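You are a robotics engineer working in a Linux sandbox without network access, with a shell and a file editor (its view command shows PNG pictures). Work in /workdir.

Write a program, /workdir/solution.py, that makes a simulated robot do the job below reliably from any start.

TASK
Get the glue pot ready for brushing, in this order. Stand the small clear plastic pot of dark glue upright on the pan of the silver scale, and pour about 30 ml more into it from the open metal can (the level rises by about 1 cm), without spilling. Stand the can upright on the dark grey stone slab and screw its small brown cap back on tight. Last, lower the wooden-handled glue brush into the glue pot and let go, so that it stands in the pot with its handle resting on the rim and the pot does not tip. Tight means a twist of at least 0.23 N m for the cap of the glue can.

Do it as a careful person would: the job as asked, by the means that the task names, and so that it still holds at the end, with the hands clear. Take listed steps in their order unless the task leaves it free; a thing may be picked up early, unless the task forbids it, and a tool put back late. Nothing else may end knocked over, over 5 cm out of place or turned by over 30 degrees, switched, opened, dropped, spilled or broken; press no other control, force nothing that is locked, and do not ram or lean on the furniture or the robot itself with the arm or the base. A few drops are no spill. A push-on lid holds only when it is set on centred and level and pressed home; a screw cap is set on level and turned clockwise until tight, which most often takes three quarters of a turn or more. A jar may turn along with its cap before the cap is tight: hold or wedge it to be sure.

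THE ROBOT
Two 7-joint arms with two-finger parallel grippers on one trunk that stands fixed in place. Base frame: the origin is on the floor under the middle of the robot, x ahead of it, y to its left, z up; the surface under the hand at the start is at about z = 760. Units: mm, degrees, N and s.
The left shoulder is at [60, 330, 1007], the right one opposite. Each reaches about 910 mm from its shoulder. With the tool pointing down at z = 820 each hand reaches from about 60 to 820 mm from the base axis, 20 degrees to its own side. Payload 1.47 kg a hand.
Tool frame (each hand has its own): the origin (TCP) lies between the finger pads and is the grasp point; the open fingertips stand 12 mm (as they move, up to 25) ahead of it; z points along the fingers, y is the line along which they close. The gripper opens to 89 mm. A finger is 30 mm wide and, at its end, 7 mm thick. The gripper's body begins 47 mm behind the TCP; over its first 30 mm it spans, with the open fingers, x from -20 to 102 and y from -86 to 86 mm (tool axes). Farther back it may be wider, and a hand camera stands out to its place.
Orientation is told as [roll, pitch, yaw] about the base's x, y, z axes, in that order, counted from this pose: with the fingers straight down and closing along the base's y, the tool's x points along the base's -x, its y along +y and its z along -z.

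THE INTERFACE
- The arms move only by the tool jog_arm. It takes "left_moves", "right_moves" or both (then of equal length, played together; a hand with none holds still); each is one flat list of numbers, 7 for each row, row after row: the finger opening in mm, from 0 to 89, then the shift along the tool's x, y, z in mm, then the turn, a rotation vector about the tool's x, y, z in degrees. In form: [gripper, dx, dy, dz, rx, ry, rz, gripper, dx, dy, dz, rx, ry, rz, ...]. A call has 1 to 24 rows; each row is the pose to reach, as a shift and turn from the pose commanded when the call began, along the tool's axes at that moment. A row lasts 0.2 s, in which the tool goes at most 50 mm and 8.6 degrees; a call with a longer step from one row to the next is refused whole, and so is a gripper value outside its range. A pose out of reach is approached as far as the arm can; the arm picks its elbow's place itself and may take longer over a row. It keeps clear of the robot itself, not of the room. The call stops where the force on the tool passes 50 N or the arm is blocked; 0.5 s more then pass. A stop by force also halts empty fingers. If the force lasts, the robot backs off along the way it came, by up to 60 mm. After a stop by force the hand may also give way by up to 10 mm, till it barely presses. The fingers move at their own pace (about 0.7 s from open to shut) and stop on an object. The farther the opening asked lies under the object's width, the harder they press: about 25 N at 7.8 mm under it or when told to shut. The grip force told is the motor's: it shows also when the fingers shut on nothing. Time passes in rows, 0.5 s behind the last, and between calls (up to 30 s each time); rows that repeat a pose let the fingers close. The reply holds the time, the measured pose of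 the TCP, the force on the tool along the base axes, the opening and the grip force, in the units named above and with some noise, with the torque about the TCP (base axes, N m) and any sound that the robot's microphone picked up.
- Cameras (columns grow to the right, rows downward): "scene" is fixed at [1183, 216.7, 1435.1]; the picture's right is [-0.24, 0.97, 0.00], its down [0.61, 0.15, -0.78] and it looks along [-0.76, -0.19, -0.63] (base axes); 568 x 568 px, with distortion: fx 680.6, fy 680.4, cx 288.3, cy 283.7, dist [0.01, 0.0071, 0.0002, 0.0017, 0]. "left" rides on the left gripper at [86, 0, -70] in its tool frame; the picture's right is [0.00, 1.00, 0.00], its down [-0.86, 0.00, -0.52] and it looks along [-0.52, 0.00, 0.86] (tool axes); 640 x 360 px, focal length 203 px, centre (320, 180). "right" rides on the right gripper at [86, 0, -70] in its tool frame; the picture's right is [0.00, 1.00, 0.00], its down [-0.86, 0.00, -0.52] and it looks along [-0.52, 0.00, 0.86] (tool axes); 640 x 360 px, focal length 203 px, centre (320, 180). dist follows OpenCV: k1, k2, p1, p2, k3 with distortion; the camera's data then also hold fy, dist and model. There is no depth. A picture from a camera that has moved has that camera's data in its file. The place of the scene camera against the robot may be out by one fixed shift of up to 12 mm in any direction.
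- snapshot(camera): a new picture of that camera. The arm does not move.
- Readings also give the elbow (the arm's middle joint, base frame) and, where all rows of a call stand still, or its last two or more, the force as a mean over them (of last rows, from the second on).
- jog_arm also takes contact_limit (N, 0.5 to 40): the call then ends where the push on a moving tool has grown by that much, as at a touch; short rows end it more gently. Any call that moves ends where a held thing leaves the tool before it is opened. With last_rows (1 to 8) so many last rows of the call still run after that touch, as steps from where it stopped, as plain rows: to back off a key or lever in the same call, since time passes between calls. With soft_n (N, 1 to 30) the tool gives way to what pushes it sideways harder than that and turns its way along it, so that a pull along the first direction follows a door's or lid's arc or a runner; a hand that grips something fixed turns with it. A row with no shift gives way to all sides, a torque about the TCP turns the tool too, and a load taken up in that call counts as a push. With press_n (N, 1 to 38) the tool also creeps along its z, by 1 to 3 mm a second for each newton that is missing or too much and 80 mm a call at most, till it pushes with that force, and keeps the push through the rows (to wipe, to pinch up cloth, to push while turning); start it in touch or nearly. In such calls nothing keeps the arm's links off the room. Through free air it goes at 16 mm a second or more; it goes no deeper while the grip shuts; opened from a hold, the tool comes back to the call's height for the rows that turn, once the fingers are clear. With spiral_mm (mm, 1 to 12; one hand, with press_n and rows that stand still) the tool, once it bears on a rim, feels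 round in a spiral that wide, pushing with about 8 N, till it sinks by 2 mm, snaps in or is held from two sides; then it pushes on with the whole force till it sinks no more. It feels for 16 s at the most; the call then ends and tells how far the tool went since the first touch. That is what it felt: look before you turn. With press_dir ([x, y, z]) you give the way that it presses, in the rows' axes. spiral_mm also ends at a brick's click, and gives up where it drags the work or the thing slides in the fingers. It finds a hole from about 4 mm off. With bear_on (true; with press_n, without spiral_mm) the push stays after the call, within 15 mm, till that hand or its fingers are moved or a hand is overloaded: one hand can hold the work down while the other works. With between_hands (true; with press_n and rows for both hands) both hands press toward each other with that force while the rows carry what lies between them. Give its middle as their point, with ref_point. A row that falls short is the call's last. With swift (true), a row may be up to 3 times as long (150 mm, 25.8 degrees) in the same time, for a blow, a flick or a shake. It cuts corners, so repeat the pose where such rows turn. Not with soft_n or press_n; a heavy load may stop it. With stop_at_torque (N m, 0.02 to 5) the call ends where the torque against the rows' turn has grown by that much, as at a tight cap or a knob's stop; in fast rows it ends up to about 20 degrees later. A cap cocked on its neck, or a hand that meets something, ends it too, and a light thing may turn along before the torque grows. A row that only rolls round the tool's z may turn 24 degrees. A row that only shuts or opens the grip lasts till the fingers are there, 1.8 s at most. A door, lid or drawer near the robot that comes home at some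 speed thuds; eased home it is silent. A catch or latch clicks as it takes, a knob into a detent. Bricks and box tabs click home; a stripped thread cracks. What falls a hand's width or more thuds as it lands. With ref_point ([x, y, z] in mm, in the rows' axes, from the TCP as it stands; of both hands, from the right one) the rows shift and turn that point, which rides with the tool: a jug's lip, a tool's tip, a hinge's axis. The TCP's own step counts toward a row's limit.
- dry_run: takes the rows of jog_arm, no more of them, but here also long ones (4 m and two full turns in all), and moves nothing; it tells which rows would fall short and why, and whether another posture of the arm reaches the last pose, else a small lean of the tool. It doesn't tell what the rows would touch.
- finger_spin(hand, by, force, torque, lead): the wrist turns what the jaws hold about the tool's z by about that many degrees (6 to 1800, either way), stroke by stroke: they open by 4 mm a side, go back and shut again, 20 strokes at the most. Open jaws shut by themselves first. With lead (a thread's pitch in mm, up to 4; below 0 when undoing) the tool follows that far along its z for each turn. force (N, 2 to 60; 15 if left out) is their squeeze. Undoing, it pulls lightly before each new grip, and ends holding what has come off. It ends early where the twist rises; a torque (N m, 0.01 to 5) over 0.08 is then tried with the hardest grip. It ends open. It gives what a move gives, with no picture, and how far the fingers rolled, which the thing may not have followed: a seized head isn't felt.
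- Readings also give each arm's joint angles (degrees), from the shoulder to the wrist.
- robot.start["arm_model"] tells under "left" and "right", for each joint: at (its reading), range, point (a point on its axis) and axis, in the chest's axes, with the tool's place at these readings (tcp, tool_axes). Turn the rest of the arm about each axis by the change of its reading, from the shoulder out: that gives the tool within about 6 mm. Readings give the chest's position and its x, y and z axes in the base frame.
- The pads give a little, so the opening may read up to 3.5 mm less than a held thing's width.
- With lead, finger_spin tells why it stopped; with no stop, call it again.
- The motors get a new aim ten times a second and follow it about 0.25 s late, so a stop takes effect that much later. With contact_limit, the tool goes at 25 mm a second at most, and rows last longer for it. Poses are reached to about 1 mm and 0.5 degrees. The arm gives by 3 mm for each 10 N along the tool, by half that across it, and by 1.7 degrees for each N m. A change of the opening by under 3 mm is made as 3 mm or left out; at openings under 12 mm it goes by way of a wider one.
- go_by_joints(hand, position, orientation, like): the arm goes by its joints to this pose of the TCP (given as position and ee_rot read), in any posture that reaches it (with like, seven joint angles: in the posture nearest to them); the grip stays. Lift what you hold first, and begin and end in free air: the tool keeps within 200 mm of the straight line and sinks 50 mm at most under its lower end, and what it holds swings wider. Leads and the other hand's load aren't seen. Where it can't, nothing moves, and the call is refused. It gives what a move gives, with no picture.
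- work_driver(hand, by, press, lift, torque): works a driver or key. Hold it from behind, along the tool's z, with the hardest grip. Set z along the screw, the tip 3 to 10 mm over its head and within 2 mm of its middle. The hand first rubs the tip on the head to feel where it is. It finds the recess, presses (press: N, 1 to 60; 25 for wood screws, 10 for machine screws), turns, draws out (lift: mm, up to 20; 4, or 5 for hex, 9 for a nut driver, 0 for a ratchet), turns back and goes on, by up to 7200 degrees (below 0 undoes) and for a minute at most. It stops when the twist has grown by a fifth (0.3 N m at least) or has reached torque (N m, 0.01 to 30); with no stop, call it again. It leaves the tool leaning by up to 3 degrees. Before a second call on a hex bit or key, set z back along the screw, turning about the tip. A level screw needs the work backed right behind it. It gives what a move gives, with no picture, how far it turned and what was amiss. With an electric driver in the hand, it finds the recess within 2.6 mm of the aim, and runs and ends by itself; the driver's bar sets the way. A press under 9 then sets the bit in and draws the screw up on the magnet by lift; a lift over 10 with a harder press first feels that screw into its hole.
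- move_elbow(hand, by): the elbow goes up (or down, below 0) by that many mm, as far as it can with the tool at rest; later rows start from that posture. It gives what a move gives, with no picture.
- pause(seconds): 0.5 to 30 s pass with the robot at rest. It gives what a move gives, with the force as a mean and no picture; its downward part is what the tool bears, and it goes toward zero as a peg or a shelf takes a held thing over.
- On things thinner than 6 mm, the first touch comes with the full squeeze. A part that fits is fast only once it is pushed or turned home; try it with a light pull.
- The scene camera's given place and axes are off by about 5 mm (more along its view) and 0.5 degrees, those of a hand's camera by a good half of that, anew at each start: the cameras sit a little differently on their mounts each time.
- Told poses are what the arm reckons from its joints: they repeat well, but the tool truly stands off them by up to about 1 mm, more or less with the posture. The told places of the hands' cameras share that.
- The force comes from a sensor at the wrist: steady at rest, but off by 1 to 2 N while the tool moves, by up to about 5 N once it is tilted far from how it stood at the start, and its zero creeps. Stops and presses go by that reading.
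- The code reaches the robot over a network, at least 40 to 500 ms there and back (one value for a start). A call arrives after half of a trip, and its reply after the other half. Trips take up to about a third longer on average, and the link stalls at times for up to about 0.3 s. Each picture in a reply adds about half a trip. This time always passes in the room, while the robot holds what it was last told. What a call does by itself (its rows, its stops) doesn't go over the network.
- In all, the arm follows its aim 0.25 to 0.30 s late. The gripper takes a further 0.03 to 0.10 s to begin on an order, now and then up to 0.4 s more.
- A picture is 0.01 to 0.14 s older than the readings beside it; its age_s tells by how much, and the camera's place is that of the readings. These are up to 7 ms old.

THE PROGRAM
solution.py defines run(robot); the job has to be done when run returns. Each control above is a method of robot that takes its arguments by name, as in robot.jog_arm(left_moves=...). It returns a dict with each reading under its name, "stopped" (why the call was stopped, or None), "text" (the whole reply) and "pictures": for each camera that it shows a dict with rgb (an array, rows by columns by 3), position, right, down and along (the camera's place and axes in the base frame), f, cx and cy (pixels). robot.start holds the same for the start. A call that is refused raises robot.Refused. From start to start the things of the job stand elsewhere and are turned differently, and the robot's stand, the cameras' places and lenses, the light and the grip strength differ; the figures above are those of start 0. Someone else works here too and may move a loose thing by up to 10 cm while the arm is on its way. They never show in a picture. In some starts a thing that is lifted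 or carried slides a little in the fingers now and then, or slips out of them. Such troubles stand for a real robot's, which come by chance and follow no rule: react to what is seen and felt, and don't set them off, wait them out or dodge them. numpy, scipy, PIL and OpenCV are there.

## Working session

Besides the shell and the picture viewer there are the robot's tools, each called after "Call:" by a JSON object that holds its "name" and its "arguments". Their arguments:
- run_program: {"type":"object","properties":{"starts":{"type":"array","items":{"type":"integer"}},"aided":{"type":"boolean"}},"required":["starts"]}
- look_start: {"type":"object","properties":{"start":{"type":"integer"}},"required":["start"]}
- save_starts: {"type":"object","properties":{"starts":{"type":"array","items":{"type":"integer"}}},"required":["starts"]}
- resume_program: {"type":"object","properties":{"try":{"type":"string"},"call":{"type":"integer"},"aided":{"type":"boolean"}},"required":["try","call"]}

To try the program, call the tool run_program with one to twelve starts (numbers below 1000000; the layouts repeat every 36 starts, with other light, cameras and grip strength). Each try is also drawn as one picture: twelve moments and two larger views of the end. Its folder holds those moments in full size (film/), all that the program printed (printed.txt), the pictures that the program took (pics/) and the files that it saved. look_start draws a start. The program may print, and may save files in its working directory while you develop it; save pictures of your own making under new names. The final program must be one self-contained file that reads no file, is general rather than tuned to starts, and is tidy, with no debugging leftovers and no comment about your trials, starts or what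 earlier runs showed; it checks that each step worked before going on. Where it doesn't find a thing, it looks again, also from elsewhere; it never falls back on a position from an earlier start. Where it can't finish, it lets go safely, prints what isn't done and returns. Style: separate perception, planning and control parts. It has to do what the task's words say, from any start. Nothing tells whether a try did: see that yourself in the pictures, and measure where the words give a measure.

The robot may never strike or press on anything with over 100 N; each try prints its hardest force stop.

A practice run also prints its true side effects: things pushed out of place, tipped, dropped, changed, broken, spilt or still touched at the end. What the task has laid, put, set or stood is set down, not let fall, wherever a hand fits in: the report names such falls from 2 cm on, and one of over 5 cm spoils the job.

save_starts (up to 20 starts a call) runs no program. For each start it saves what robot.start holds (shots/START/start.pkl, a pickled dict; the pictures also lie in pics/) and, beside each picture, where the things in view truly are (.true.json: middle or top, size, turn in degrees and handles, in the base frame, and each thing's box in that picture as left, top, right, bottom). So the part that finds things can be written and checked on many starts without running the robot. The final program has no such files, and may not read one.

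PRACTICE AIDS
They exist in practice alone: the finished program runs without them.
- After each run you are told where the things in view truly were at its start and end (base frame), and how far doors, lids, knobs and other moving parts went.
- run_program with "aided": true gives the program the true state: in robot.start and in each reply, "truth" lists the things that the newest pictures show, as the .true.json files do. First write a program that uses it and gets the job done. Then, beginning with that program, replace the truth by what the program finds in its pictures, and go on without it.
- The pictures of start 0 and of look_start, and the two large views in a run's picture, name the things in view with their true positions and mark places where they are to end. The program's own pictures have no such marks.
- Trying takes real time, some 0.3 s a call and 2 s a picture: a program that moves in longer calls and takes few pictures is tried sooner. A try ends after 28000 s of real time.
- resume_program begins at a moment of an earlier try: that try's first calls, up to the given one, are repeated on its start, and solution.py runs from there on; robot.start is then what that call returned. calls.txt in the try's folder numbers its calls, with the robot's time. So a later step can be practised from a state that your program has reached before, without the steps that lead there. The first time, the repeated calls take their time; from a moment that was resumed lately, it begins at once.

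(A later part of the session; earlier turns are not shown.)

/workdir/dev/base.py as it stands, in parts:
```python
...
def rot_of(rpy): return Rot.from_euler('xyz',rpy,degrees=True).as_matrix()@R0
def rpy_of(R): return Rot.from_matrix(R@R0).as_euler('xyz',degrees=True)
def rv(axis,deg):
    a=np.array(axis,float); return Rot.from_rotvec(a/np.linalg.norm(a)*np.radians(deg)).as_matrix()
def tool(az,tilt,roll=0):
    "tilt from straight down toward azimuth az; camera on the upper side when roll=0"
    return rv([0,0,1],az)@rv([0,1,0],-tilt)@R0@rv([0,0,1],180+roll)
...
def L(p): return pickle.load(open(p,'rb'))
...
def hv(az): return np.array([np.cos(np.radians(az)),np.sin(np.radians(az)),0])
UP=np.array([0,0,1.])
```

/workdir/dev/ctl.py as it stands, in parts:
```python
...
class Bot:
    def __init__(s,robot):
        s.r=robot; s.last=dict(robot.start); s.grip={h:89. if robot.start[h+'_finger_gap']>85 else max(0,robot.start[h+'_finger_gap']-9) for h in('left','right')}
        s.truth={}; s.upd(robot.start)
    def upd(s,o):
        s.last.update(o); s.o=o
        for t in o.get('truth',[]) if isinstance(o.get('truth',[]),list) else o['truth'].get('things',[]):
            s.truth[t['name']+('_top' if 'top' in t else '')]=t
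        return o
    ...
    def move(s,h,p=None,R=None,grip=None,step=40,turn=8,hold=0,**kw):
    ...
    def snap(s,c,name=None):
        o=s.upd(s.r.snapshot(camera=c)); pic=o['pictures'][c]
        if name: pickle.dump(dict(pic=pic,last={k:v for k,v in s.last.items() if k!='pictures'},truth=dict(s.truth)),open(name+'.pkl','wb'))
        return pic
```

```bash
cd /workdir; cat > solution.py <<'E'
import sys,os,warnings
warnings.simplefilter('ignore')
sys.path.insert(0,'/workdir/dev')
from ctl import *
def run(robot):
    b=Bot(robot); T=b.truth
    pot=np.array(T['glue pot']['centre']); pan=np.array(T['glue scale pan_top']['top']); can=np.array(T['refill can of glue']['centre']); can[2]=760
    D=tool(0,0,180)
    b.move('right',[380,-330,1080],D)
    b.move('left',[pot[0],pot[1],920],D); b.snap('left','pot1')
    b.move('left',[pot[0],pot[1],850],D); b.snap('left','pot2')
    b.move('left',[pot[0],pot[1],805],D,step=20); b.snap('left','pot3')
    b.move('left',grip=62,hold=3); print(b.last['left_gripper_force'])
    b.move('left',[pot[0],pot[1],850],D,step=15); b.snap('left','pot4'); print(robot.pause(seconds=1)['left_contact_force'])
    tp=pan+[-20,-20,0]
    b.move('left',[tp[0],tp[1],850],D,step=25); b.snap('left','pot5')
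    b.move('left',[tp[0],tp[1],828],D,step=15)
    b.move('left',[tp[0],tp[1],820],D,step=2,contact_limit=3); b.snap('left','pot6')
    b.move('left',grip=89,hold=3)
    b.move('left',[tp[0],tp[1],900],D); b.snap('left','pot7')
    b.move('left',[tp[0]-80,tp[1],900],D); b.snap('left','pot8')
    b.move('left',[450,200,1080],D); b.snap('left','pot9')
    az=np.degrees(np.arctan2(can[1]-330,can[0]-60)); a=hv(az); R=tool(az,60); g=can+100*UP-4*a
    b.upd(robot.go_by_joints(hand='left',position=list(g-90*a+130*UP),orientation=list(rpy_of(R)),like=[-az,-5,0,155,0,-35,0])); print(b.last['left_joint angles'])
    b.snap('left','can1')
    b.move('left',g-75*a+10*UP,R); b.snap('left','can2')
    b.move('left',g-35*a,R,step=15); b.snap('left','can3')
    b.move('left',g,R,step=5,contact_limit=5); b.snap('left','can4'); print(T['refill can of glue'])
    print(robot.pause(seconds=1)['left_contact_force'])
    b.move('left',grip=0,hold=3); print(b.last['left_gripper_force']); b.snap('left','can5')
    b.move('left',g+110*UP,R,step=15); b.snap('left','can6'); print(robot.pause(seconds=1)['text']); print(T['refill can of glue'])
    paz=-50; beta=28; dirn=hv(paz-90+beta); ax=np.cross(UP,dirn)
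    def pp(t):
        Q=rv(ax,t); lip=tp+UP*(62+np.interp(t,[0,45,60,90,110],[190,85,65,32,25]))-8*dirn
        return lip-Q@(UP*66+dirn*16+4*hv(paz)),Q@tool(paz,60)
    b.move('left',*pp(0),step=25,turn=4); b.snap('left','pour0')
    b.move('left',*pp(30),step=15,turn=3)
    disp=pan+[-104,5,0]
    b.move('right',disp+[0,-190,130],D,grip=0); b.snap('right','r30')
    for t in [45,55,60,65,70,75,80]:
        b.move('left',*pp(t),step=10,turn=2); b.snap('left',f'pour{t}'); b.snap('right',f'r{t}'); print(t,b.last['t'],T['refill can of glue'],T['glue pot'])
    b.move('left',*pp(45),step=15,turn=6); b.snap('right','rend'); b.snap('scene')
E
sed -i "s/s.truth={}; s.upd/s.truth={}; s.upd/" dev/ctl.py
```

```text
(no output)
```

Call:
{"name": "run_program", "arguments": {"starts": [0], "aided": true}}

```text
start 0: the program ran to its end; ended at 80 s after 66 calls; force stops 0; side effects: glue can tipped; glue pot tipped; spilled 57 ml or g; glue can is still touched; something was spilt; picture: runs/004_start0/film.png
truly, at the start (base frame, mm): glue pot middle [437.0, 177.0, 791.0], turned -174.0 degrees; glue scale pan top [618.0, 270.0, 778.0], turned -90.0 degrees; refill can of glue middle [471.0, -72.0, 843.0], turned -92.0 degrees; granite slab top [711.0, 21.0, 789.0], turned 45.0 degrees; glue brush middle [545.0, -180.0, 765.0], turned 90.0 degrees; glue pot top [437.0, 177.0, 764.0], turned -174.0 degrees; cap of the glue can middle [430.0, -180.0, 767.0], turned 90.0 degrees; glue scale tare button middle [514.0, 215.0, 779.0], slid to -0.0 (shut 0.0, open 2.0); lid of the glue pot middle [390.0, 330.0, 766.0], turned 90.0 degrees; blunt bone folder middle [630.0, -321.0, 763.0], turned 102.0 degrees; crepe rubber block middle [390.0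, -430.0, 769.0], turned 90.0 degrees; granite slab middle [711.0, 21.0, 775.0], turned 45.0 degrees; glue scale middle [600.0, 270.0, 769.0], turned -90.0 degrees; nozzle cap of the new glue bottle middle [370.0, -550.0, 898.0], turned 90.0 degrees
truly, at the end (base frame, mm): glue pot middle [591.0, 264.0, 812.0], turned 148.0 degrees; glue scale pan top [618.0, 270.0, 778.0], turned -90.0 degrees; refill can of glue middle [628.0, 326.0, 873.0], turned -97.0 degrees; granite slab top [711.0, 21.0, 789.0], turned 45.0 degrees; glue brush middle [545.0, -180.0, 765.0], turned 90.0 degrees; glue pot top [577.0, 241.0, 812.0], turned 148.0 degrees; glue scale middle [600.0, 270.0, 769.0], turned -90.0 degrees; glue scale tare button middle [514.0, 215.0, 779.0], slid to -0.0 (shut 0.0, open 2.0); granite slab middle [711.0, 21.0, 775.0], turned 45.0 degrees; lid of the glue pot middle [390.0, 330.0, 766.0], turned 90.0 degrees; cap of the glue can middle [430.0, -180.0, 767.0], turned 90.0 degrees; steel star stamp middle [920.0, -31.0, 767.0], turned 90.0 degrees; blunt bone folder middle [630.0, -321.0, 763.0], turned 102.0 degrees
truly, parts that move: glue scale tare button slides from 0 (shut) to 2 (open) mm: -0 at the start, -0 to -0 on the way, -0 at the end
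size': [68.0, 68.0, 62.0], 'yaw': 148.0, 'tilt': 90, 'foot_top_z': [768.0, 856.0]}
left at [622.3 320.1 887.4] err [-0.2  0.1 -0.1] 0.4 q [27.0, 20.3, -35.6, 142.0, -28.5, -36.6, -47.2] F [1.0, -0.4, -3.8] T [-0.14, 0.23, 0.03] gap 83.6 None
60 67.6 {'name': 'refill can of glue', 'centre': [632.0, 337.0, 875.0], 'size': [86.0, 86.0, 166.0], 'yaw': -91.0, 'tilt': 60, 'foot_top_z': [790.0, 960.0]} {'name': 'glue pot', 'centre': [592.0, 266.0, 812.0], 'size': [68.0, 68.0, 62.0], 'yaw': 148.0, 'tilt': 91, 'foot_top_z': [766.0, 857.0]}
left at [623.5 321.5 888.3] err [0.5 0.3 0.5] 0.3 q [33.3, 22.1, -39.2, 143.3, -20.0, -38.8, -54.9] F [0.9, -0.5, -4.0] T [-0.15, 0.19, 0.04] gap 83.6 None
65 69.8 {'name': 'refill can of glue', 'centre': [633.0, 339.0, 877.0], 'size': [86.0, 86.0, 166.0], 'yaw': -88.0, 'tilt': 65, 'foot_top_z': [796.0, 958.0]} {'name': 'glue pot', 'centre': [592.0, 266.0, 812.0], 'size': [68.0, 68.0, 62.0], 'yaw': 148.0, 'tilt': 91, 'foot_top_z': [766.0, 857.0]}
left at [623.5 322.3 888. ] err [ 0.3  0.4 -0.2] 0.3 q [38.4, 24.3, -42.2, 144.1, -13.6, -40.9, -61.0] F [0.7, -0.5, -3.7] T [-0.14, 0.21, 0.05] gap 83.6 None
70 72.1 {'name': 'refill can of glue', 'centre': [634.0, 340.0, 879.0], 'size': [86.0, 86.0, 166.0], 'yaw': -84.0, 'tilt': 70, 'foot_top_z': [803.0, 954.0]} {'name': 'glue pot', 'centre': [592.0, 266.0, 812.0], 'size': [68.0, 68.0, 62.0], 'yaw': 148.0, 'tilt': 91, 'foot_top_z': [766.0, 857.0]}
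left at [622.7 321.6 888.9] err [-0.6 -0.5  0.2] 0.2 q [43.9, 26.6, -45.0, 144.9, -6.7, -42.8, -66.3] F [0.8, -0.2, -4.1] T [-0.16, 0.16, 0.01] gap 83.6 None
75 74.3 {'name': 'refill can of glue', 'centre': [633.0, 341.0, 881.0], 'size': [86.0, 86.0, 166.0], 'yaw': -77.0, 'tilt': 75, 'foot_top_z': [811.0, 952.0]} {'name': 'glue pot', 'centre': [592.0, 266.0, 812.0], 'size': [68.0, 68.0, 62.0], 'yaw': 148.0, 'tilt': 91, 'foot_top_z': [766.0, 857.0]}
left at [623.9 322.1 889.4] err [0.7 0.2 0.3] 0.4 q [48.6, 30.5, -47.3, 144.9, 0.0, -45.3, -70.4] F [0.6, -0.6, -4.0] T [-0.13, 0.16, 0.11] gap 83.6 None
80 76.5 {'name': 'refill can of glue', 'centre': [634.0, 341.0, 884.0], 'size': [86.0, 86.0, 166.0], 'yaw': -64.0, 'tilt': 80, 'foot_top_z': [820.0, 947.0]} {'name': 'glue pot', 'centre': [592.0, 266.0, 812.0], 'size': [68.0, 68.0, 62.0], 'yaw': 148.0, 'tilt': 91, 'foot_top_z': [766.0, 857.0]}
left at [619.6 313.9 890.6] err [-0.3  0.2 -0.4] 0.1 q [6.7, 19.2, -22.7, 134.6, -57.7, -35.0, -17.9] F [1.6, -0.4, -3.5] T [-0.1, 0.25, 0.0] gap 83.6 None
```

```bash
cd /workdir; cut -c1-260 runs/004_start0/printed.txt | grep -v "^right_\|^chest\|^left_\(ee\|elb\|joint\)" | head -48
```

```text
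right at [ 380.7 -328.7 1080.1] err [0.7 1.3 0.1] 0.2 q [58.6, -43.7, -38.4, 125.0, -25.5, 91.8, -152.0] F [0.0, 0.1, 0.0] T [-0.03, -0.01, 0.0] gap 88.8 None
left at [436.9 177.9 919.7] err [-0.1  0.9 -0.3] 0.2 q [43.0, -9.2, -20.4, 134.4, -3.9, 54.4, -155.0] F [0.0, -0.2, 0.0] T [0.02, 0.0, 0.0] gap 88.8 None
left at [436.8 176.5 850.7] err [-0.2 -0.5  0.7] 0.2 q [42.8, -1.5, -20.6, 139.6, -0.8, 41.9, -157.3] F [0.3, 0.1, 0.4] T [-0.02, 0.04, -0.01] gap 88.8 None
left at [437.9 176.1 804.1] err [ 0.9 -0.9 -0.9] 0.3 q [42.2, 5.4, -19.9, 141.6, 3.4, 33.2, -160.1] F [0.1, 0.1, 0.1] T [-0.02, 0.0, 0.0] gap 88.8 None
left at [438.1 176.  804.6] err [ 0.2 -0.1  0.5] 0.1 q [42.3, 5.3, -19.9, 141.6, 3.3, 33.2, -160.0] F [0.2, -0.1, 0.1] T [0.0, 0.01, 0.0] gap 67.3 None
15.0
left at [436.8 177.5 850. ] err [-0.2  0.5  0. ] 0.4 q [41.9, -1.8, -19.8, 140.1, -0.9, 41.2, -157.5] F [-0.1, -0.1, -1.0] T [0.01, -0.02, 0.0] gap 67.3 None
[0.0, 0.1, -1.0]
left at [597.3 250.6 848.9] err [-0.7  0.6 -1.1] 0.2 q [18.8, 22.0, -11.4, 109.0, 5.7, 49.5, -175.3] F [0.3, 0.3, -1.0] T [-0.05, 0.03, -0.01] gap 67.3 None
left at [597.9 249.4 828.5] err [-0.1 -0.6  0.5] 0.2 q [18.5, 24.1, -10.9, 109.5, 6.0, 47.1, -175.4] F [0.0, 0.0, -1.1] T [-0.01, 0.01, 0.01] gap 67.3 None
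left at [598.2 249.4 822.4] err [ 0.2 -0.6  2.4] 0.1 q [18.3, 24.8, -10.6, 109.6, 6.1, 46.3, -175.6] F [0.1, 0.1, 0.6] T [-0.06, -0.02, 0.0] gap 67.3 stopped in row 5 (left hand): the force on the tool changed by as much as was asked; the commanded pose now li
left at [598.2 249.4 822.5] err [0.  0.  0.1] 0.0 q [18.3, 24.8, -10.6, 109.6, 6.1, 46.3, -175.6] F [0.0, 0.1, 0.3] T [-0.03, -0.01, 0.0] gap 88.8 None
left at [597.8 250.7 899.2] err [-0.2  0.7 -0.8] 0.5 q [17.9, 18.0, -10.5, 105.8, 3.8, 56.6, -174.7] F [-0.3, 0.3, -0.4] T [-0.04, -0.03, 0.0] gap 88.8 None
left at [517.5 249.  901. ] err [-0.5 -1.   1. ] 0.2 q [19.6, 3.4, -9.7, 124.4, 0.7, 52.0, -170.4] F [-0.5, -0.1, 0.0] T [0.01, -0.06, 0.0] gap 88.8 None
left at [ 451.7  200.4 1079.5] err [ 1.7  0.4 -0.5] 0.2 q [23.1, -13.0, -4.2, 112.2, -1.0, 80.7, -160.8] F [0.1, 0.0, -0.4] T [0.0, 0.02, 0.0] gap 88.8 None
[46.2, -12.1, -1.2, 161.9, 1.6, -29.8, -1.1]
left at [415.3 -16.2 870.2] err [0.8 0.6 0.2] 0.2 q [45.3, 19.7, -1.1, 157.2, -0.3, -56.9, 0.5] F [1.1, -1.4, 0.6] T [0.12, 0.13, 0.0] gap 88.8 None
left at [443.  -45.2 859.2] err [-0.1 -0.5 -0.8] 0.3 q [44.9, 25.3, -0.9, 148.9, -1.0, -54.2, 0.6] F [1.5, -1.1, 0.3] T [0.09, 0.15, -0.06] gap 88.8 None
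left at [467.7 -70.1 860.1] err [-0.4 -0.9  0.1] 0.4 q [45.3, 27.6, -0.8, 142.1, 0.2, -49.5, 0.2] F [1.8, -1.1, 0.4] T [0.11, 0.17, -0.08] gap 88.8 None
{'name': 'refill can of glue', 'centre': [471.0, -72.0, 843.0], 'size': [86.0, 86.0, 166.0], 'yaw': -92.0, 'tilt': 0, 'foot_top_z': [760.0, 926.0]}
[1.5, -1.4, 0.3]
left at [467.9 -69.3 860.5] err [0.2 0.8 0.4] 0.1 q [45.3, 27.6, -0.8, 142.2, 0.2, -49.5, 0.2] F [1.1, -1.0, 1.2] T [0.13, 0.15, -0.02] gap 84.7 None
25.0
left at [468.1 -69.1 970.2] err [-0.   0.1  0.2] 0.1 q [44.6, 6.9, -0.2, 144.6, 0.1, -31.5, 0.1] F [1.6, -1.3, -3.6] T [0.11, 0.16, -0.05] gap 84.7 None
t: 48.5
left_position: [468.1, -69.3, 970.0]
left_contact_force: [1.6, -1.3, -3.9]
left_mean force: [1.65, -1.27, -3.79]
left_ft_torque: [0.11, 0.16, -0.04]
left_finger_gap: 84.7
left_gripper_force: 25.1
{'name': 'refill can of glue', 'centre': [471.0, -72.0, 953.0], 'size': [86.0, 86.0, 166.0], 'yaw': -92.0, 'tilt': 1, 'foot_top_z': [869.0, 1036.0]}
left at [605.2 275.2 963.7] err [ 0.8 -0.1 -0.3] 0.2 q [-3.5, 28.1, -20.1, 110.8, -92.8, -63.3, 49.6] F [1.5, -1.5, -3.8] T [0.13, 0.15, -0.03] gap 83.6 None
left at [616.1 303.3 911.2] err [ 0.2 -0.4 -0.6] 0.2 q [1.0, 21.9, -21.7, 123.8, -82.1, -42.3, 15.0] F [1.2, -0.8, -3.6] T [-0.02, 0.21, 0.01] gap 83.6 None
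right at [514.3  83.3 908.3] err [ 0.3 -1.7  0.3] 0.2 q [68.9, 36.0, -36.3, 83.6, 22.2, 67.7, -150.6] F [0.4, 0.3, 0.1] T [-0.05, 0.06, -0.01] gap 0.0 None
left at [620.2 314.3 891.1] err [0.3 0.6 0.1] 0.4 q [9.1, 19.3, -25.1, 134.4, -58.2, -34.8, -16.6] F [1.0, -0.7, -3.6] T [-0.09, 0.24, 0.03] gap 83.6 None
45 62.7 {'name': 'refill can of glue', 'centre': [628.0, 327.0, 874.0], 'size': [86.0, 86.0, 166.0], 'yaw': -97.0, 'tilt': 45, 'foot_top_z': [780.0, 968.0]} {'name': 'glue pot', 'centre': [590.0, 268.0, 812.0], 'size': [68.0, 68.0, 62.0], 'yaw': 148.0, 'tilt':
left at [621.2 317.8 888.6] err [-0.6 -0.6  0.1] 0.6 q [20.8, 19.4, -32.1, 140.2, -37.9, -35.9, -39.0] F [0.7, -0.6, -3.8] T [-0.12, 0.2, 0.04] gap 83.6 None
55 65.3 {'name': 'refill can of glue', 'centre': [630.0, 334.0, 874.0], 'size': [86.0, 86.0, 166.0], 'yaw': -94.0, 'tilt': 55, 'foot_top_z': [786.0, 963.0]} {'name': 'glue pot', 'centre': [590.0, 268.0, 812.0], 'size': [68.0, 68.0, 62.0], 'yaw': 148.0, 'tilt':
left at [622.3 320.1 887.4] err [-0.2  0.1 -0.1] 0.4 q [27.0, 20.3, -35.6, 142.0, -28.5, -36.6, -47.2] F [1.0, -0.4, -3.8] T [-0.14, 0.23, 0.03] gap 83.6 None
60 67.6 {'name': 'refill can of glue', 'centre': [632.0, 337.0, 875.0], 'size': [86.0, 86.0, 166.0], 'yaw': -91.0, 'tilt': 60, 'foot_top_z': [790.0, 960.0]} {'name': 'glue pot', 'centre': [592.0, 266.0, 812.0], 'size': [68.0, 68.0, 62.0], 'yaw': 148.0, 'tilt':
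left at [623.5 321.5 888.3] err [0.5 0.3 0.5] 0.3 q [33.3, 22.1, -39.2, 143.3, -20.0, -38.8, -54.9] F [0.9, -0.5, -4.0] T [-0.15, 0.19, 0.04] gap 83.6 None
65 69.8 {'name': 'refill can of glue', 'centre': [633.0, 339.0, 877.0], 'size': [86.0, 86.0, 166.0], 'yaw': -88.0, 'tilt': 65, 'foot_top_z': [796.0, 958.0]} {'name': 'glue pot', 'centre': [592.0, 266.0, 812.0], 'size': [68.0, 68.0, 62.0], 'yaw': 148.0, 'tilt':
left at [623.5 322.3 888. ] err [ 0.3  0.4 -0.2] 0.3 q [38.4, 24.3, -42.2, 144.1, -13.6, -40.9, -61.0] F [0.7, -0.5, -3.7] T [-0.14, 0.21, 0.05] gap 83.6 None
70 72.1 {'name': 'refill can of glue', 'centre': [634.0, 340.0, 879.0], 'size': [86.0, 86.0, 166.0], 'yaw': -84.0, 'tilt': 70, 'foot_top_z': [803.0, 954.0]} {'name': 'glue pot', 'centre': [592.0, 266.0, 812.0], 'size': [68.0, 68.0, 62.0], 'yaw': 148.0, 'tilt':
left at [622.7 321.6 888.9] err [-0.6 -0.5  0.2] 0.2 q [43.9, 26.6, -45.0, 144.9, -6.7, -42.8, -66.3] F [0.8, -0.2, -4.1] T [-0.16, 0.16, 0.01] gap 83.6 None
75 74.3 {'name': 'refill can of glue', 'centre': [633.0, 341.0, 881.0], 'size': [86.0, 86.0, 166.0], 'yaw': -77.0, 'tilt': 75, 'foot_top_z': [811.0, 952.0]} {'name': 'glue pot', 'centre': [592.0, 266.0, 812.0], 'size': [68.0, 68.0, 62.0], 'yaw': 148.0, 'tilt':
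left at [623.9 322.1 889.4] err [0.7 0.2 0.3] 0.4 q [48.6, 30.5, -47.3, 144.9, 0.0, -45.3, -70.4] F [0.6, -0.6, -4.0] T [-0.13, 0.16, 0.11] gap 83.6 None
```

View /workdir/runs/004_start0/film.png

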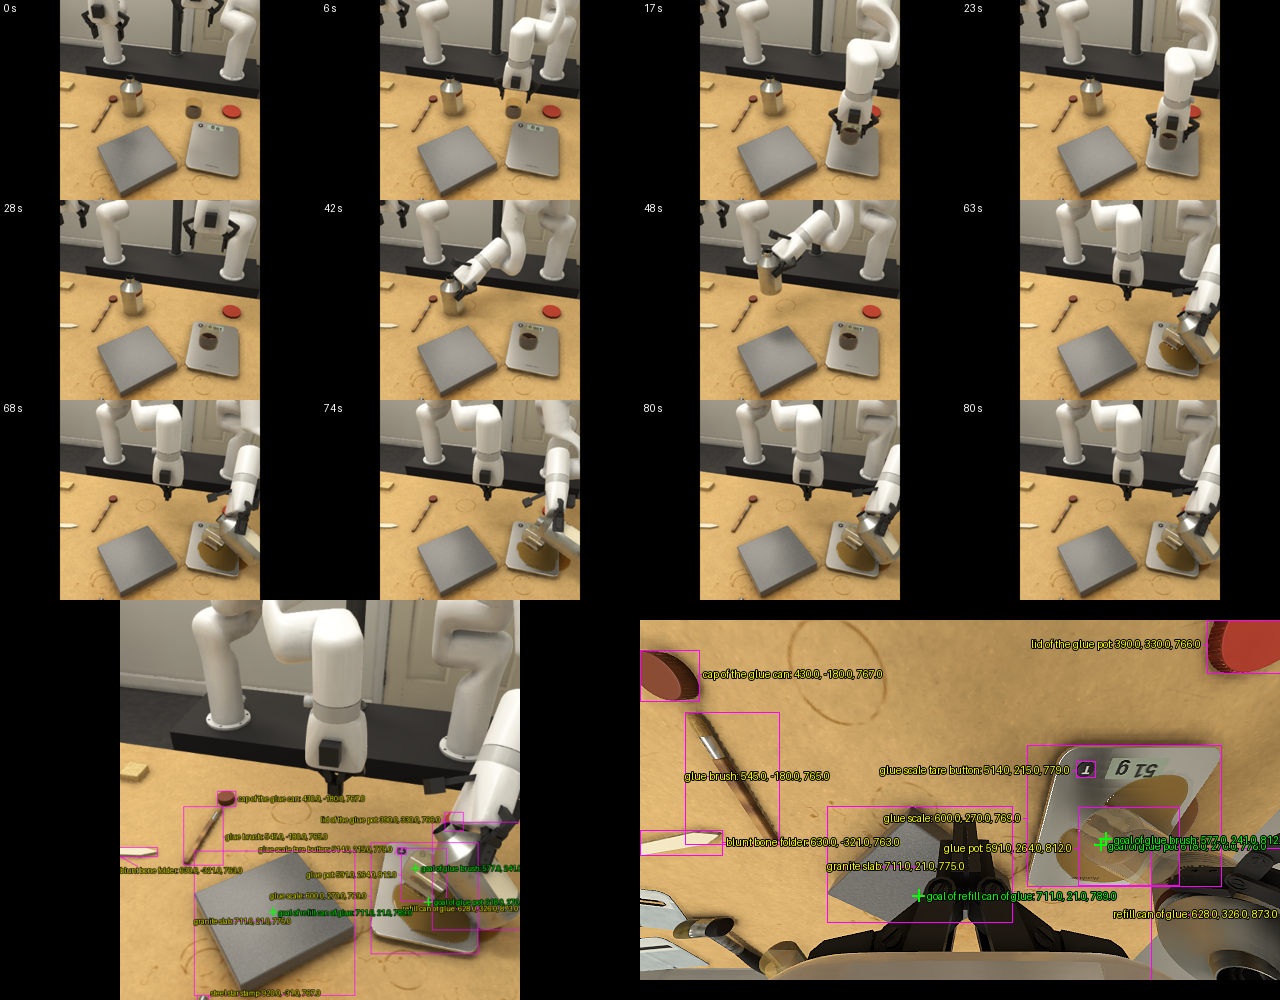

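```bash
cd /workdir; grep -o "stopped in row.*" runs/004_start0/printed.txt; cat >> dev/base.py <<'E'
def sheet(run,names,out='/workdir/view/g.png',cols=3,sc=1.0):
    ims=[]
    for n in names:
        im=L(f'/workdir/runs/{run}/{n}.pkl')['pic']['rgb'][:,:,::-1].copy(); im=cv2.resize(im,(int(640*sc),int(360*sc)),interpolation=cv2.INTER_CUBIC); cv2.putText(im,n,(5,20),0,0.6,(0,255,0),2); ims.append(im)
    while len(ims)%cols: ims.append(ims[0]*0)
    cv2.imwrite(out,np.vstack([np.hstack(ims[i:i+cols]) for i in range(0,len(ims),cols)]))
E
python3 - <<'E'
import sys; sys.path.insert(0,'/workdir/dev')
from base import *
sheet('004_start0','pot1 pot2 pot3 pot4 pot6 pot8 can1 can2 can3 can5 can6 pour80'.split())
for n in 'can4 can5 can6 pour0 pour45 pour80'.split():
    d=L(f'runs/004_start0/{n}.pkl'); p=np.array(d['last']['left_position']); R=rot_of(d['last']['left_ee_rot']); print(n,R.T@(np.array(d['truth']['refill can of glue']['centre'])-p),d['last']['left_finger_gap'])
E
```

```text
stopped in row 5 (left hand): the force on the tool changed by as much as was asked; the commanded pose now lies on the row's line, as far along as the tool got
can4 [-12.90634871  -0.88823547  11.81300981] 88.8
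can5 [-13.06087092  -0.16798601  12.35052354] 84.7
can6 [-12.86641581   0.03609283  12.12905774] 84.7
pour0 [-17.89112063  -0.78105066  14.39679695] 83.6
pour45 [-17.8779123    0.28468698  13.95848147] 83.6
pour80 [-17.43181616  -0.03388554  14.34261612] 83.6
```

View /workdir/view/g.png

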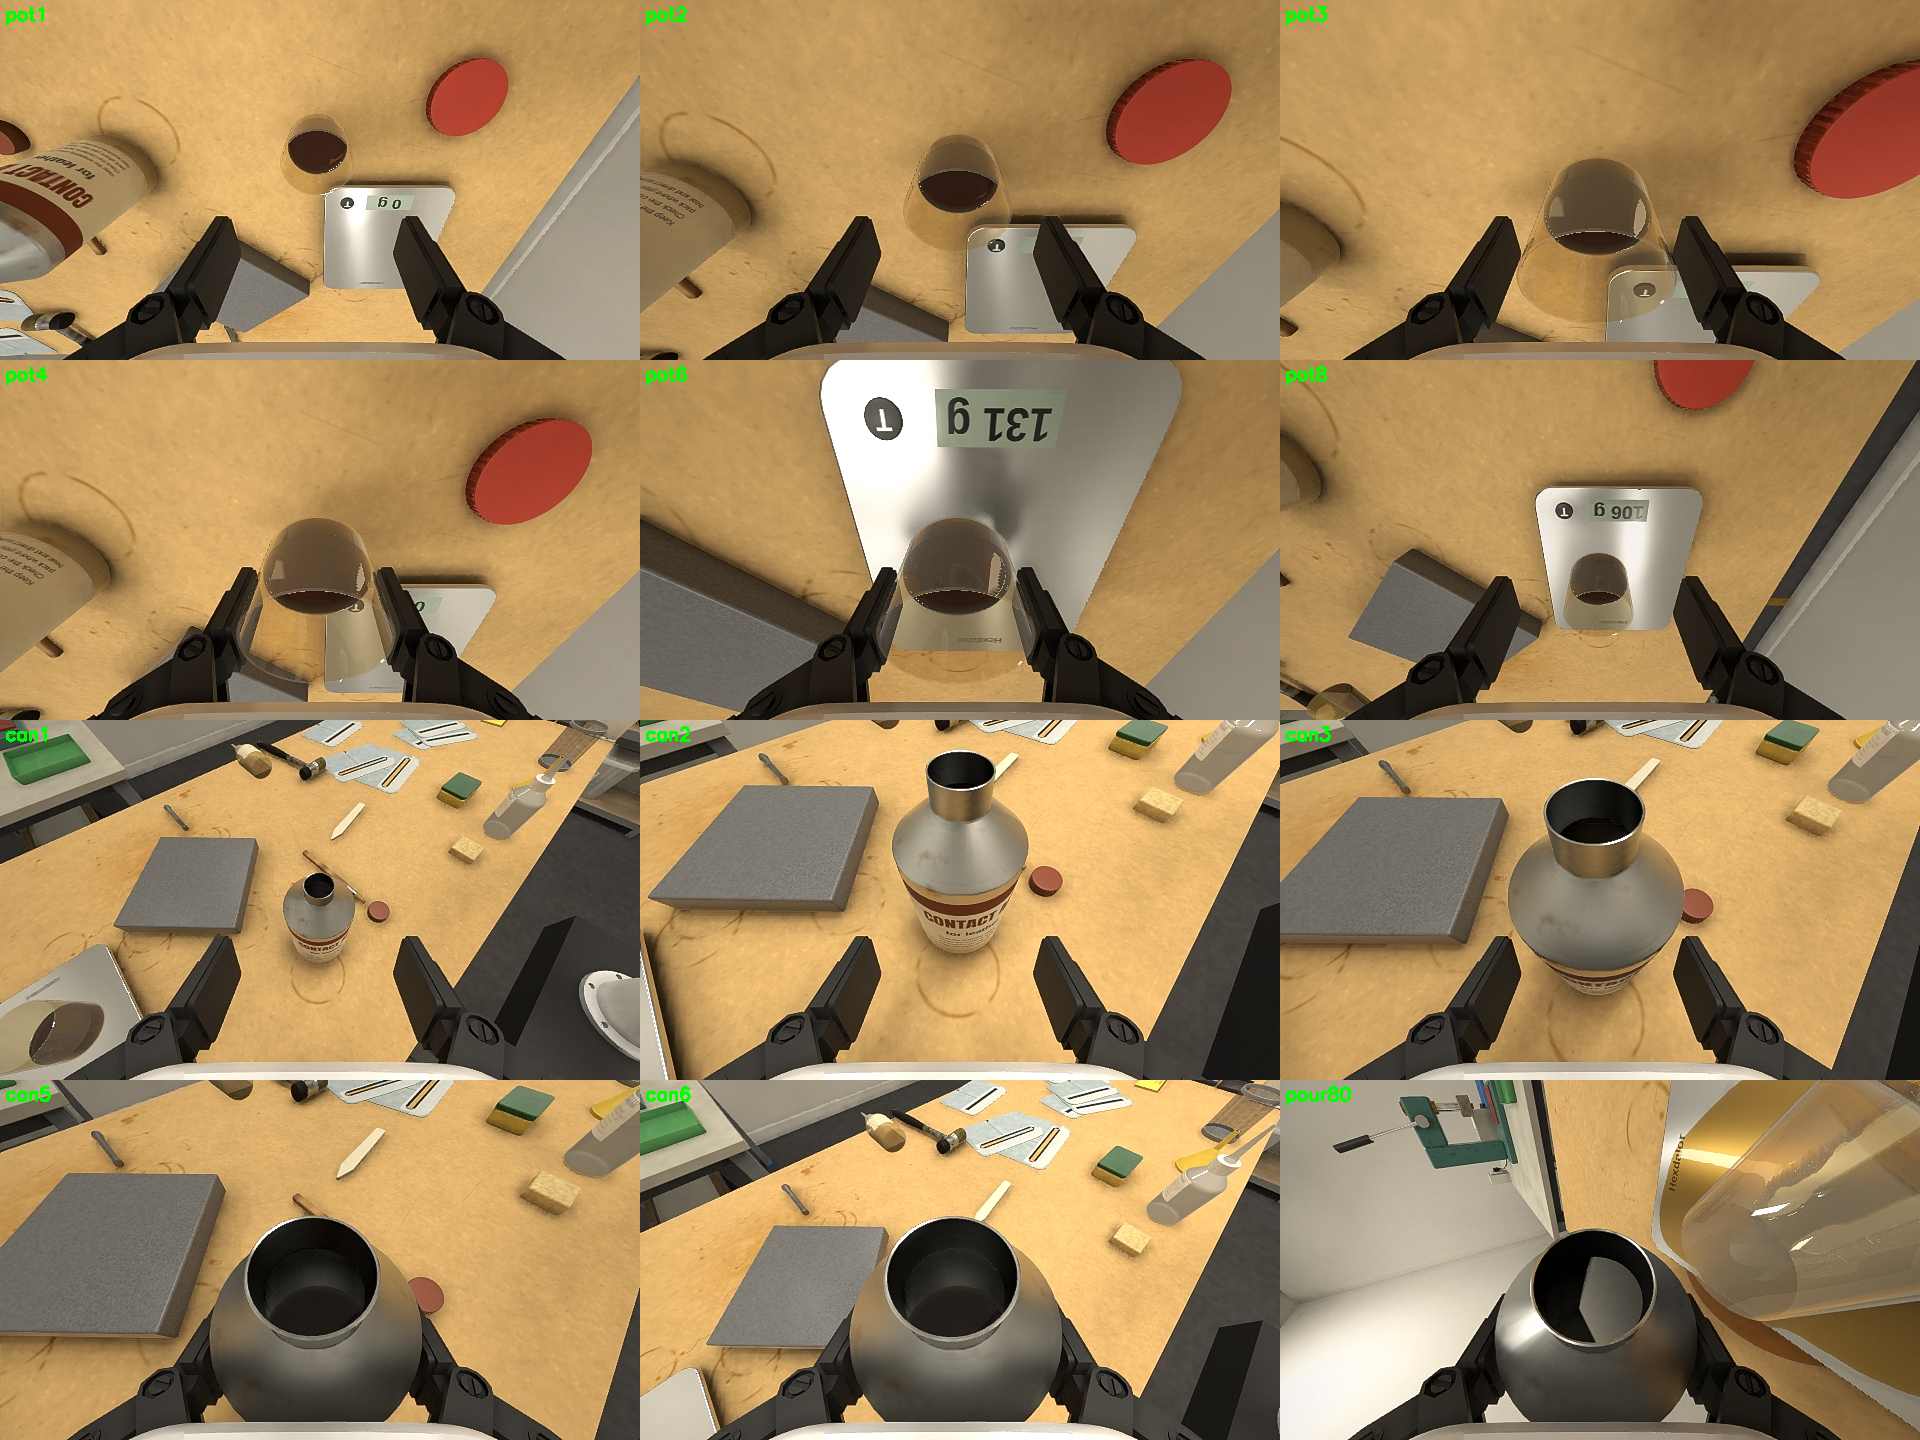

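```bash
cd /workdir; sed -n 36,46p runs/004_start0/calls.txt; cat > solution.py <<'E'
import sys,os,warnings
warnings.simplefilter('ignore')
sys.path.insert(0,'/workdir/dev')
from ctl import *
def run(robot):
    b=Bot(robot); T=b.truth; b.grip['left']=0
    pan=np.array([618,270,778.]); D=tool(0,0,180)
    tp=pan+[-20,-20,0]
    paz=-50; beta=28; dirn=hv(paz-90+beta); ax=np.cross(UP,dirn)
    def pp(t):
        Q=rv(ax,t); lip=tp+UP*(62+np.interp(t,[0,30,45,60,75,90,110],[150,125,92,62,42,28,25]))-np.interp(t,[0,30,45],[90,35,10])*dirn
        return lip-Q@(UP*61+dirn*16+4*hv(paz)),Q@tool(paz,60)
    p,R=pp(0)
    b.move('left',p+UP*45,R,step=25,turn=4); b.snap('left','pour0')
    b.move('left',*pp(15),step=15,turn=3)
    b.move('left',*pp(30),step=15,turn=3)
    disp=pan+[-104,5,0]
    b.move('right',disp+[10,-170,110],D,grip=0); b.snap('right','r30')
    for t in [45,60,70,75,78,80,82,84,86,88,90]:
        b.move('left',*pp(t),step=10,turn=2); b.snap('left',f'pour{t}'); b.snap('right',f'r{t}'); print(t,b.last['t'],T['refill can of glue']['centre'],T['refill can of glue']['tilt'],T['glue pot'])
    b.move('left',*pp(70),step=15,turn=6); b.snap('right','rend'); b.snap('left','lend');robot.pause(seconds=3); b.snap('right','rend2'); b.snap('scene')
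E
```

```text
36 46.5 s snapshot
37 48.5 s pause
38 52.3 s jog_arm
39 52.6 s snapshot
40 55.8 s jog_arm
41 59.8 s jog_arm
42 60.1 s snapshot
43 62.7 s jog_arm
44 62.9 s snapshot
45 63.3 s snapshot
46 65.3 s jog_arm
```

Call:
{"name": "resume_program", "arguments": {"try": "runs/004_start0", "call": 37, "aided": true}}

```text
start 0: the program ran to its end; ended at 95 s after 45 calls; force stops 0; side effects: glue can tipped; glue can is still touched; picture: runs/005_start0/film.png
truly, at the start (base frame, mm): glue pot middle [437.0, 177.0, 791.0], turned -174.0 degrees; glue scale pan top [618.0, 270.0, 778.0], turned -90.0 degrees; refill can of glue middle [471.0, -72.0, 843.0], turned -92.0 degrees; granite slab top [711.0, 21.0, 789.0], turned 45.0 degrees; glue brush middle [545.0, -180.0, 765.0], turned 90.0 degrees; glue pot top [437.0, 177.0, 764.0], turned -174.0 degrees; cap of the glue can middle [430.0, -180.0, 767.0], turned 90.0 degrees; glue scale tare button middle [514.0, 215.0, 779.0], slid to -0.0 (shut 0.0, open 2.0); lid of the glue pot middle [390.0, 330.0, 766.0], turned 90.0 degrees; blunt bone folder middle [630.0, -321.0, 763.0], turned 102.0 degrees; crepe rubber block middle [390.0, -430.0, 769.0], turned 90.0 degrees; granite slab middle [711.0, 21.0, 775.0], turned 45.0 degrees; glue scale middle [600.0, 270.0, 769.0], turned -90.0 degrees; nozzle cap of the new glue bottle middle [370.0, -550.0, 898.0], turned 90.0 degrees
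truly, at the end (base frame, mm): glue pot middle [597.0, 250.0, 809.0], turned -174.0 degrees; glue scale pan top [618.0, 270.0, 778.0], turned -90.0 degrees; refill can of glue middle [633.0, 338.0, 875.0], turned -83.0 degrees; granite slab top [711.0, 21.0, 789.0], turned 45.0 degrees; glue brush middle [545.0, -180.0, 765.0], turned 90.0 degrees; glue pot top [597.0, 250.0, 782.0], turned -174.0 degrees; glue scale middle [600.0, 270.0, 769.0], turned -90.0 degrees; glue scale tare button middle [514.0, 215.0, 779.0], slid to -0.0 (shut 0.0, open 2.0); granite slab middle [711.0, 21.0, 775.0], turned 45.0 degrees; lid of the glue pot middle [390.0, 330.0, 766.0], turned 90.0 degrees; cap of the glue can middle [430.0, -180.0, 767.0], turned 90.0 degrees; steel star stamp middle [920.0, -31.0, 767.0], turned 90.0 degrees
truly, parts that move: glue scale tare button slides from 0 (shut) to 2 (open) mm: -0 at the start, -0 to -0 on the way, -0 at the end
4.0, 'tilt': 0, 'foot_top_z': [778.0, 840.0]}
left at [622.8 318.7 884.1] err [ 0.6 -0.7  0.1] 0.2 q [46.8, 29.8, -45.7, 144.9, -1.8, -44.8, -68.4] F [0.8, -0.4, -3.8] T [-0.16, 0.2, 0.05] gap 83.6 None
78 75.4 [634.0, 338.0, 877.0] 78 {'name': 'glue pot', 'centre': [597.0, 250.0, 809.0], 'size': [68.0, 68.0, 62.0], 'yaw': -174.0, 'tilt': 0, 'foot_top_z': [778.0, 840.0]}
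left at [621.8 319.7 884.4] err [-0.3  0.5  0.1] 0.3 q [49.4, 31.6, -48.0, 145.1, -0.7, -45.8, -69.0] F [0.3, -0.4, -4.0] T [-0.15, 0.12, 0.05] gap 83.6 None
80 77.4 [633.0, 339.0, 878.0] 80 {'name': 'glue pot', 'centre': [597.0, 250.0, 809.0], 'size': [68.0, 68.0, 62.0], 'yaw': -174.0, 'tilt': 0, 'foot_top_z': [778.0, 840.0]}
left at [622.2 318.2 884.3] err [ 0.2 -0.7 -0.4] 0.4 q [50.9, 32.7, -48.6, 145.1, 1.1, -46.2, -70.1] F [0.4, -0.5, -4.3] T [-0.13, 0.1, 0.06] gap 83.6 None
82 79.3 [633.0, 339.0, 880.0] 82 {'name': 'glue pot', 'centre': [597.0, 250.0, 809.0], 'size': [68.0, 68.0, 62.0], 'yaw': -174.0, 'tilt': 0, 'foot_top_z': [778.0, 840.0]}
left at [621.2 319.5 884.8] err [-0.7  0.9 -0.2] 0.2 q [52.0, 34.5, -49.0, 145.3, 3.2, -48.1, -71.1] F [0.6, -0.2, -3.9] T [-0.16, 0.16, 0.03] gap 83.6 None
84 81.3 [633.0, 340.0, 881.0] 84 {'name': 'glue pot', 'centre': [597.0, 250.0, 809.0], 'size': [68.0, 68.0, 62.0], 'yaw': -174.0, 'tilt': 0, 'foot_top_z': [778.0, 840.0]}
left at [621.7 317.7 885.2] err [-0.  -0.5 -0.1] 0.4 q [54.1, 36.3, -49.7, 145.0, 6.4, -48.4, -72.4] F [0.6, -0.4, -3.7] T [-0.14, 0.19, 0.04] gap 83.6 None
86 83.3 [633.0, 338.0, 882.0] 86 {'name': 'glue pot', 'centre': [597.0, 250.0, 809.0], 'size': [68.0, 68.0, 62.0], 'yaw': -174.0, 'tilt': 0, 'foot_top_z': [778.0, 840.0]}
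left at [622.3 317.5 886.4] err [ 0.8 -0.2  0.8] 0.3 q [55.1, 37.4, -50.4, 145.0, 7.3, -48.9, -73.7] F [0.7, -0.5, -4.2] T [-0.12, 0.13, 0.07] gap 83.6 None
88 85.2 [634.0, 338.0, 884.0] 88 {'name': 'glue pot', 'centre': [597.0, 250.0, 809.0], 'size': [68.0, 68.0, 62.0], 'yaw': -174.0, 'tilt': 0, 'foot_top_z': [778.0, 840.0]}
left at [621.2 317.  885.8] err [-0.1 -0.2 -0.1] 0.4 q [56.6, 38.8, -50.7, 144.9, 9.7, -49.3, -74.6] F [0.2, -0.6, -3.8] T [-0.13, 0.13, 0.09] gap 83.6 None
90 87.0 [633.0, 338.0, 883.0] 90 {'name': 'glue pot', 'centre': [597.0, 250.0, 809.0], 'size': [68.0, 68.0, 62.0], 'yaw': -174.0, 'tilt': 0, 'foot_top_z': [778.0, 840.0]}
left at [622.2 319.9 884.4] err [-0.   0.5 -0.2] 0.3 q [39.5, 25.3, -42.9, 144.3, -13.0, -41.8, -60.5] F [0.9, -0.3, -3.9] T [-0.17, 0.2, 0.02] gap 83.6 None
```

```bash
cd /workdir; python3 - <<'E'
import sys; sys.path.insert(0,'/workdir/dev')
from base import *
sheet('005_start0','pour0 pour45 pour75 pour80 pour84 pour86 pour88 pour90 lend r84 r90 rend2'.split())
for n in 'pour0 pour45 pour80 pour90'.split():
    d=L(f'runs/005_start0/{n}.pkl'); p=np.array(d['last']['left_position']); R=rot_of(d['last']['left_ee_rot']); print(n,R.T@(np.array(d['truth']['refill can of glue']['centre'])-p),d['last']['left_finger_gap'])
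E
```

```text
pour0 [-17.20724386  -0.76661929  13.7935874 ] 83.6
pour45 [-17.90706751   0.39963804  15.34494127] 83.6
pour80 [-17.81388477   0.77542564  14.86452907] 83.6
pour90 [-1.88867233e+01 -1.58364216e-02  1.50589320e+01] 83.6
```

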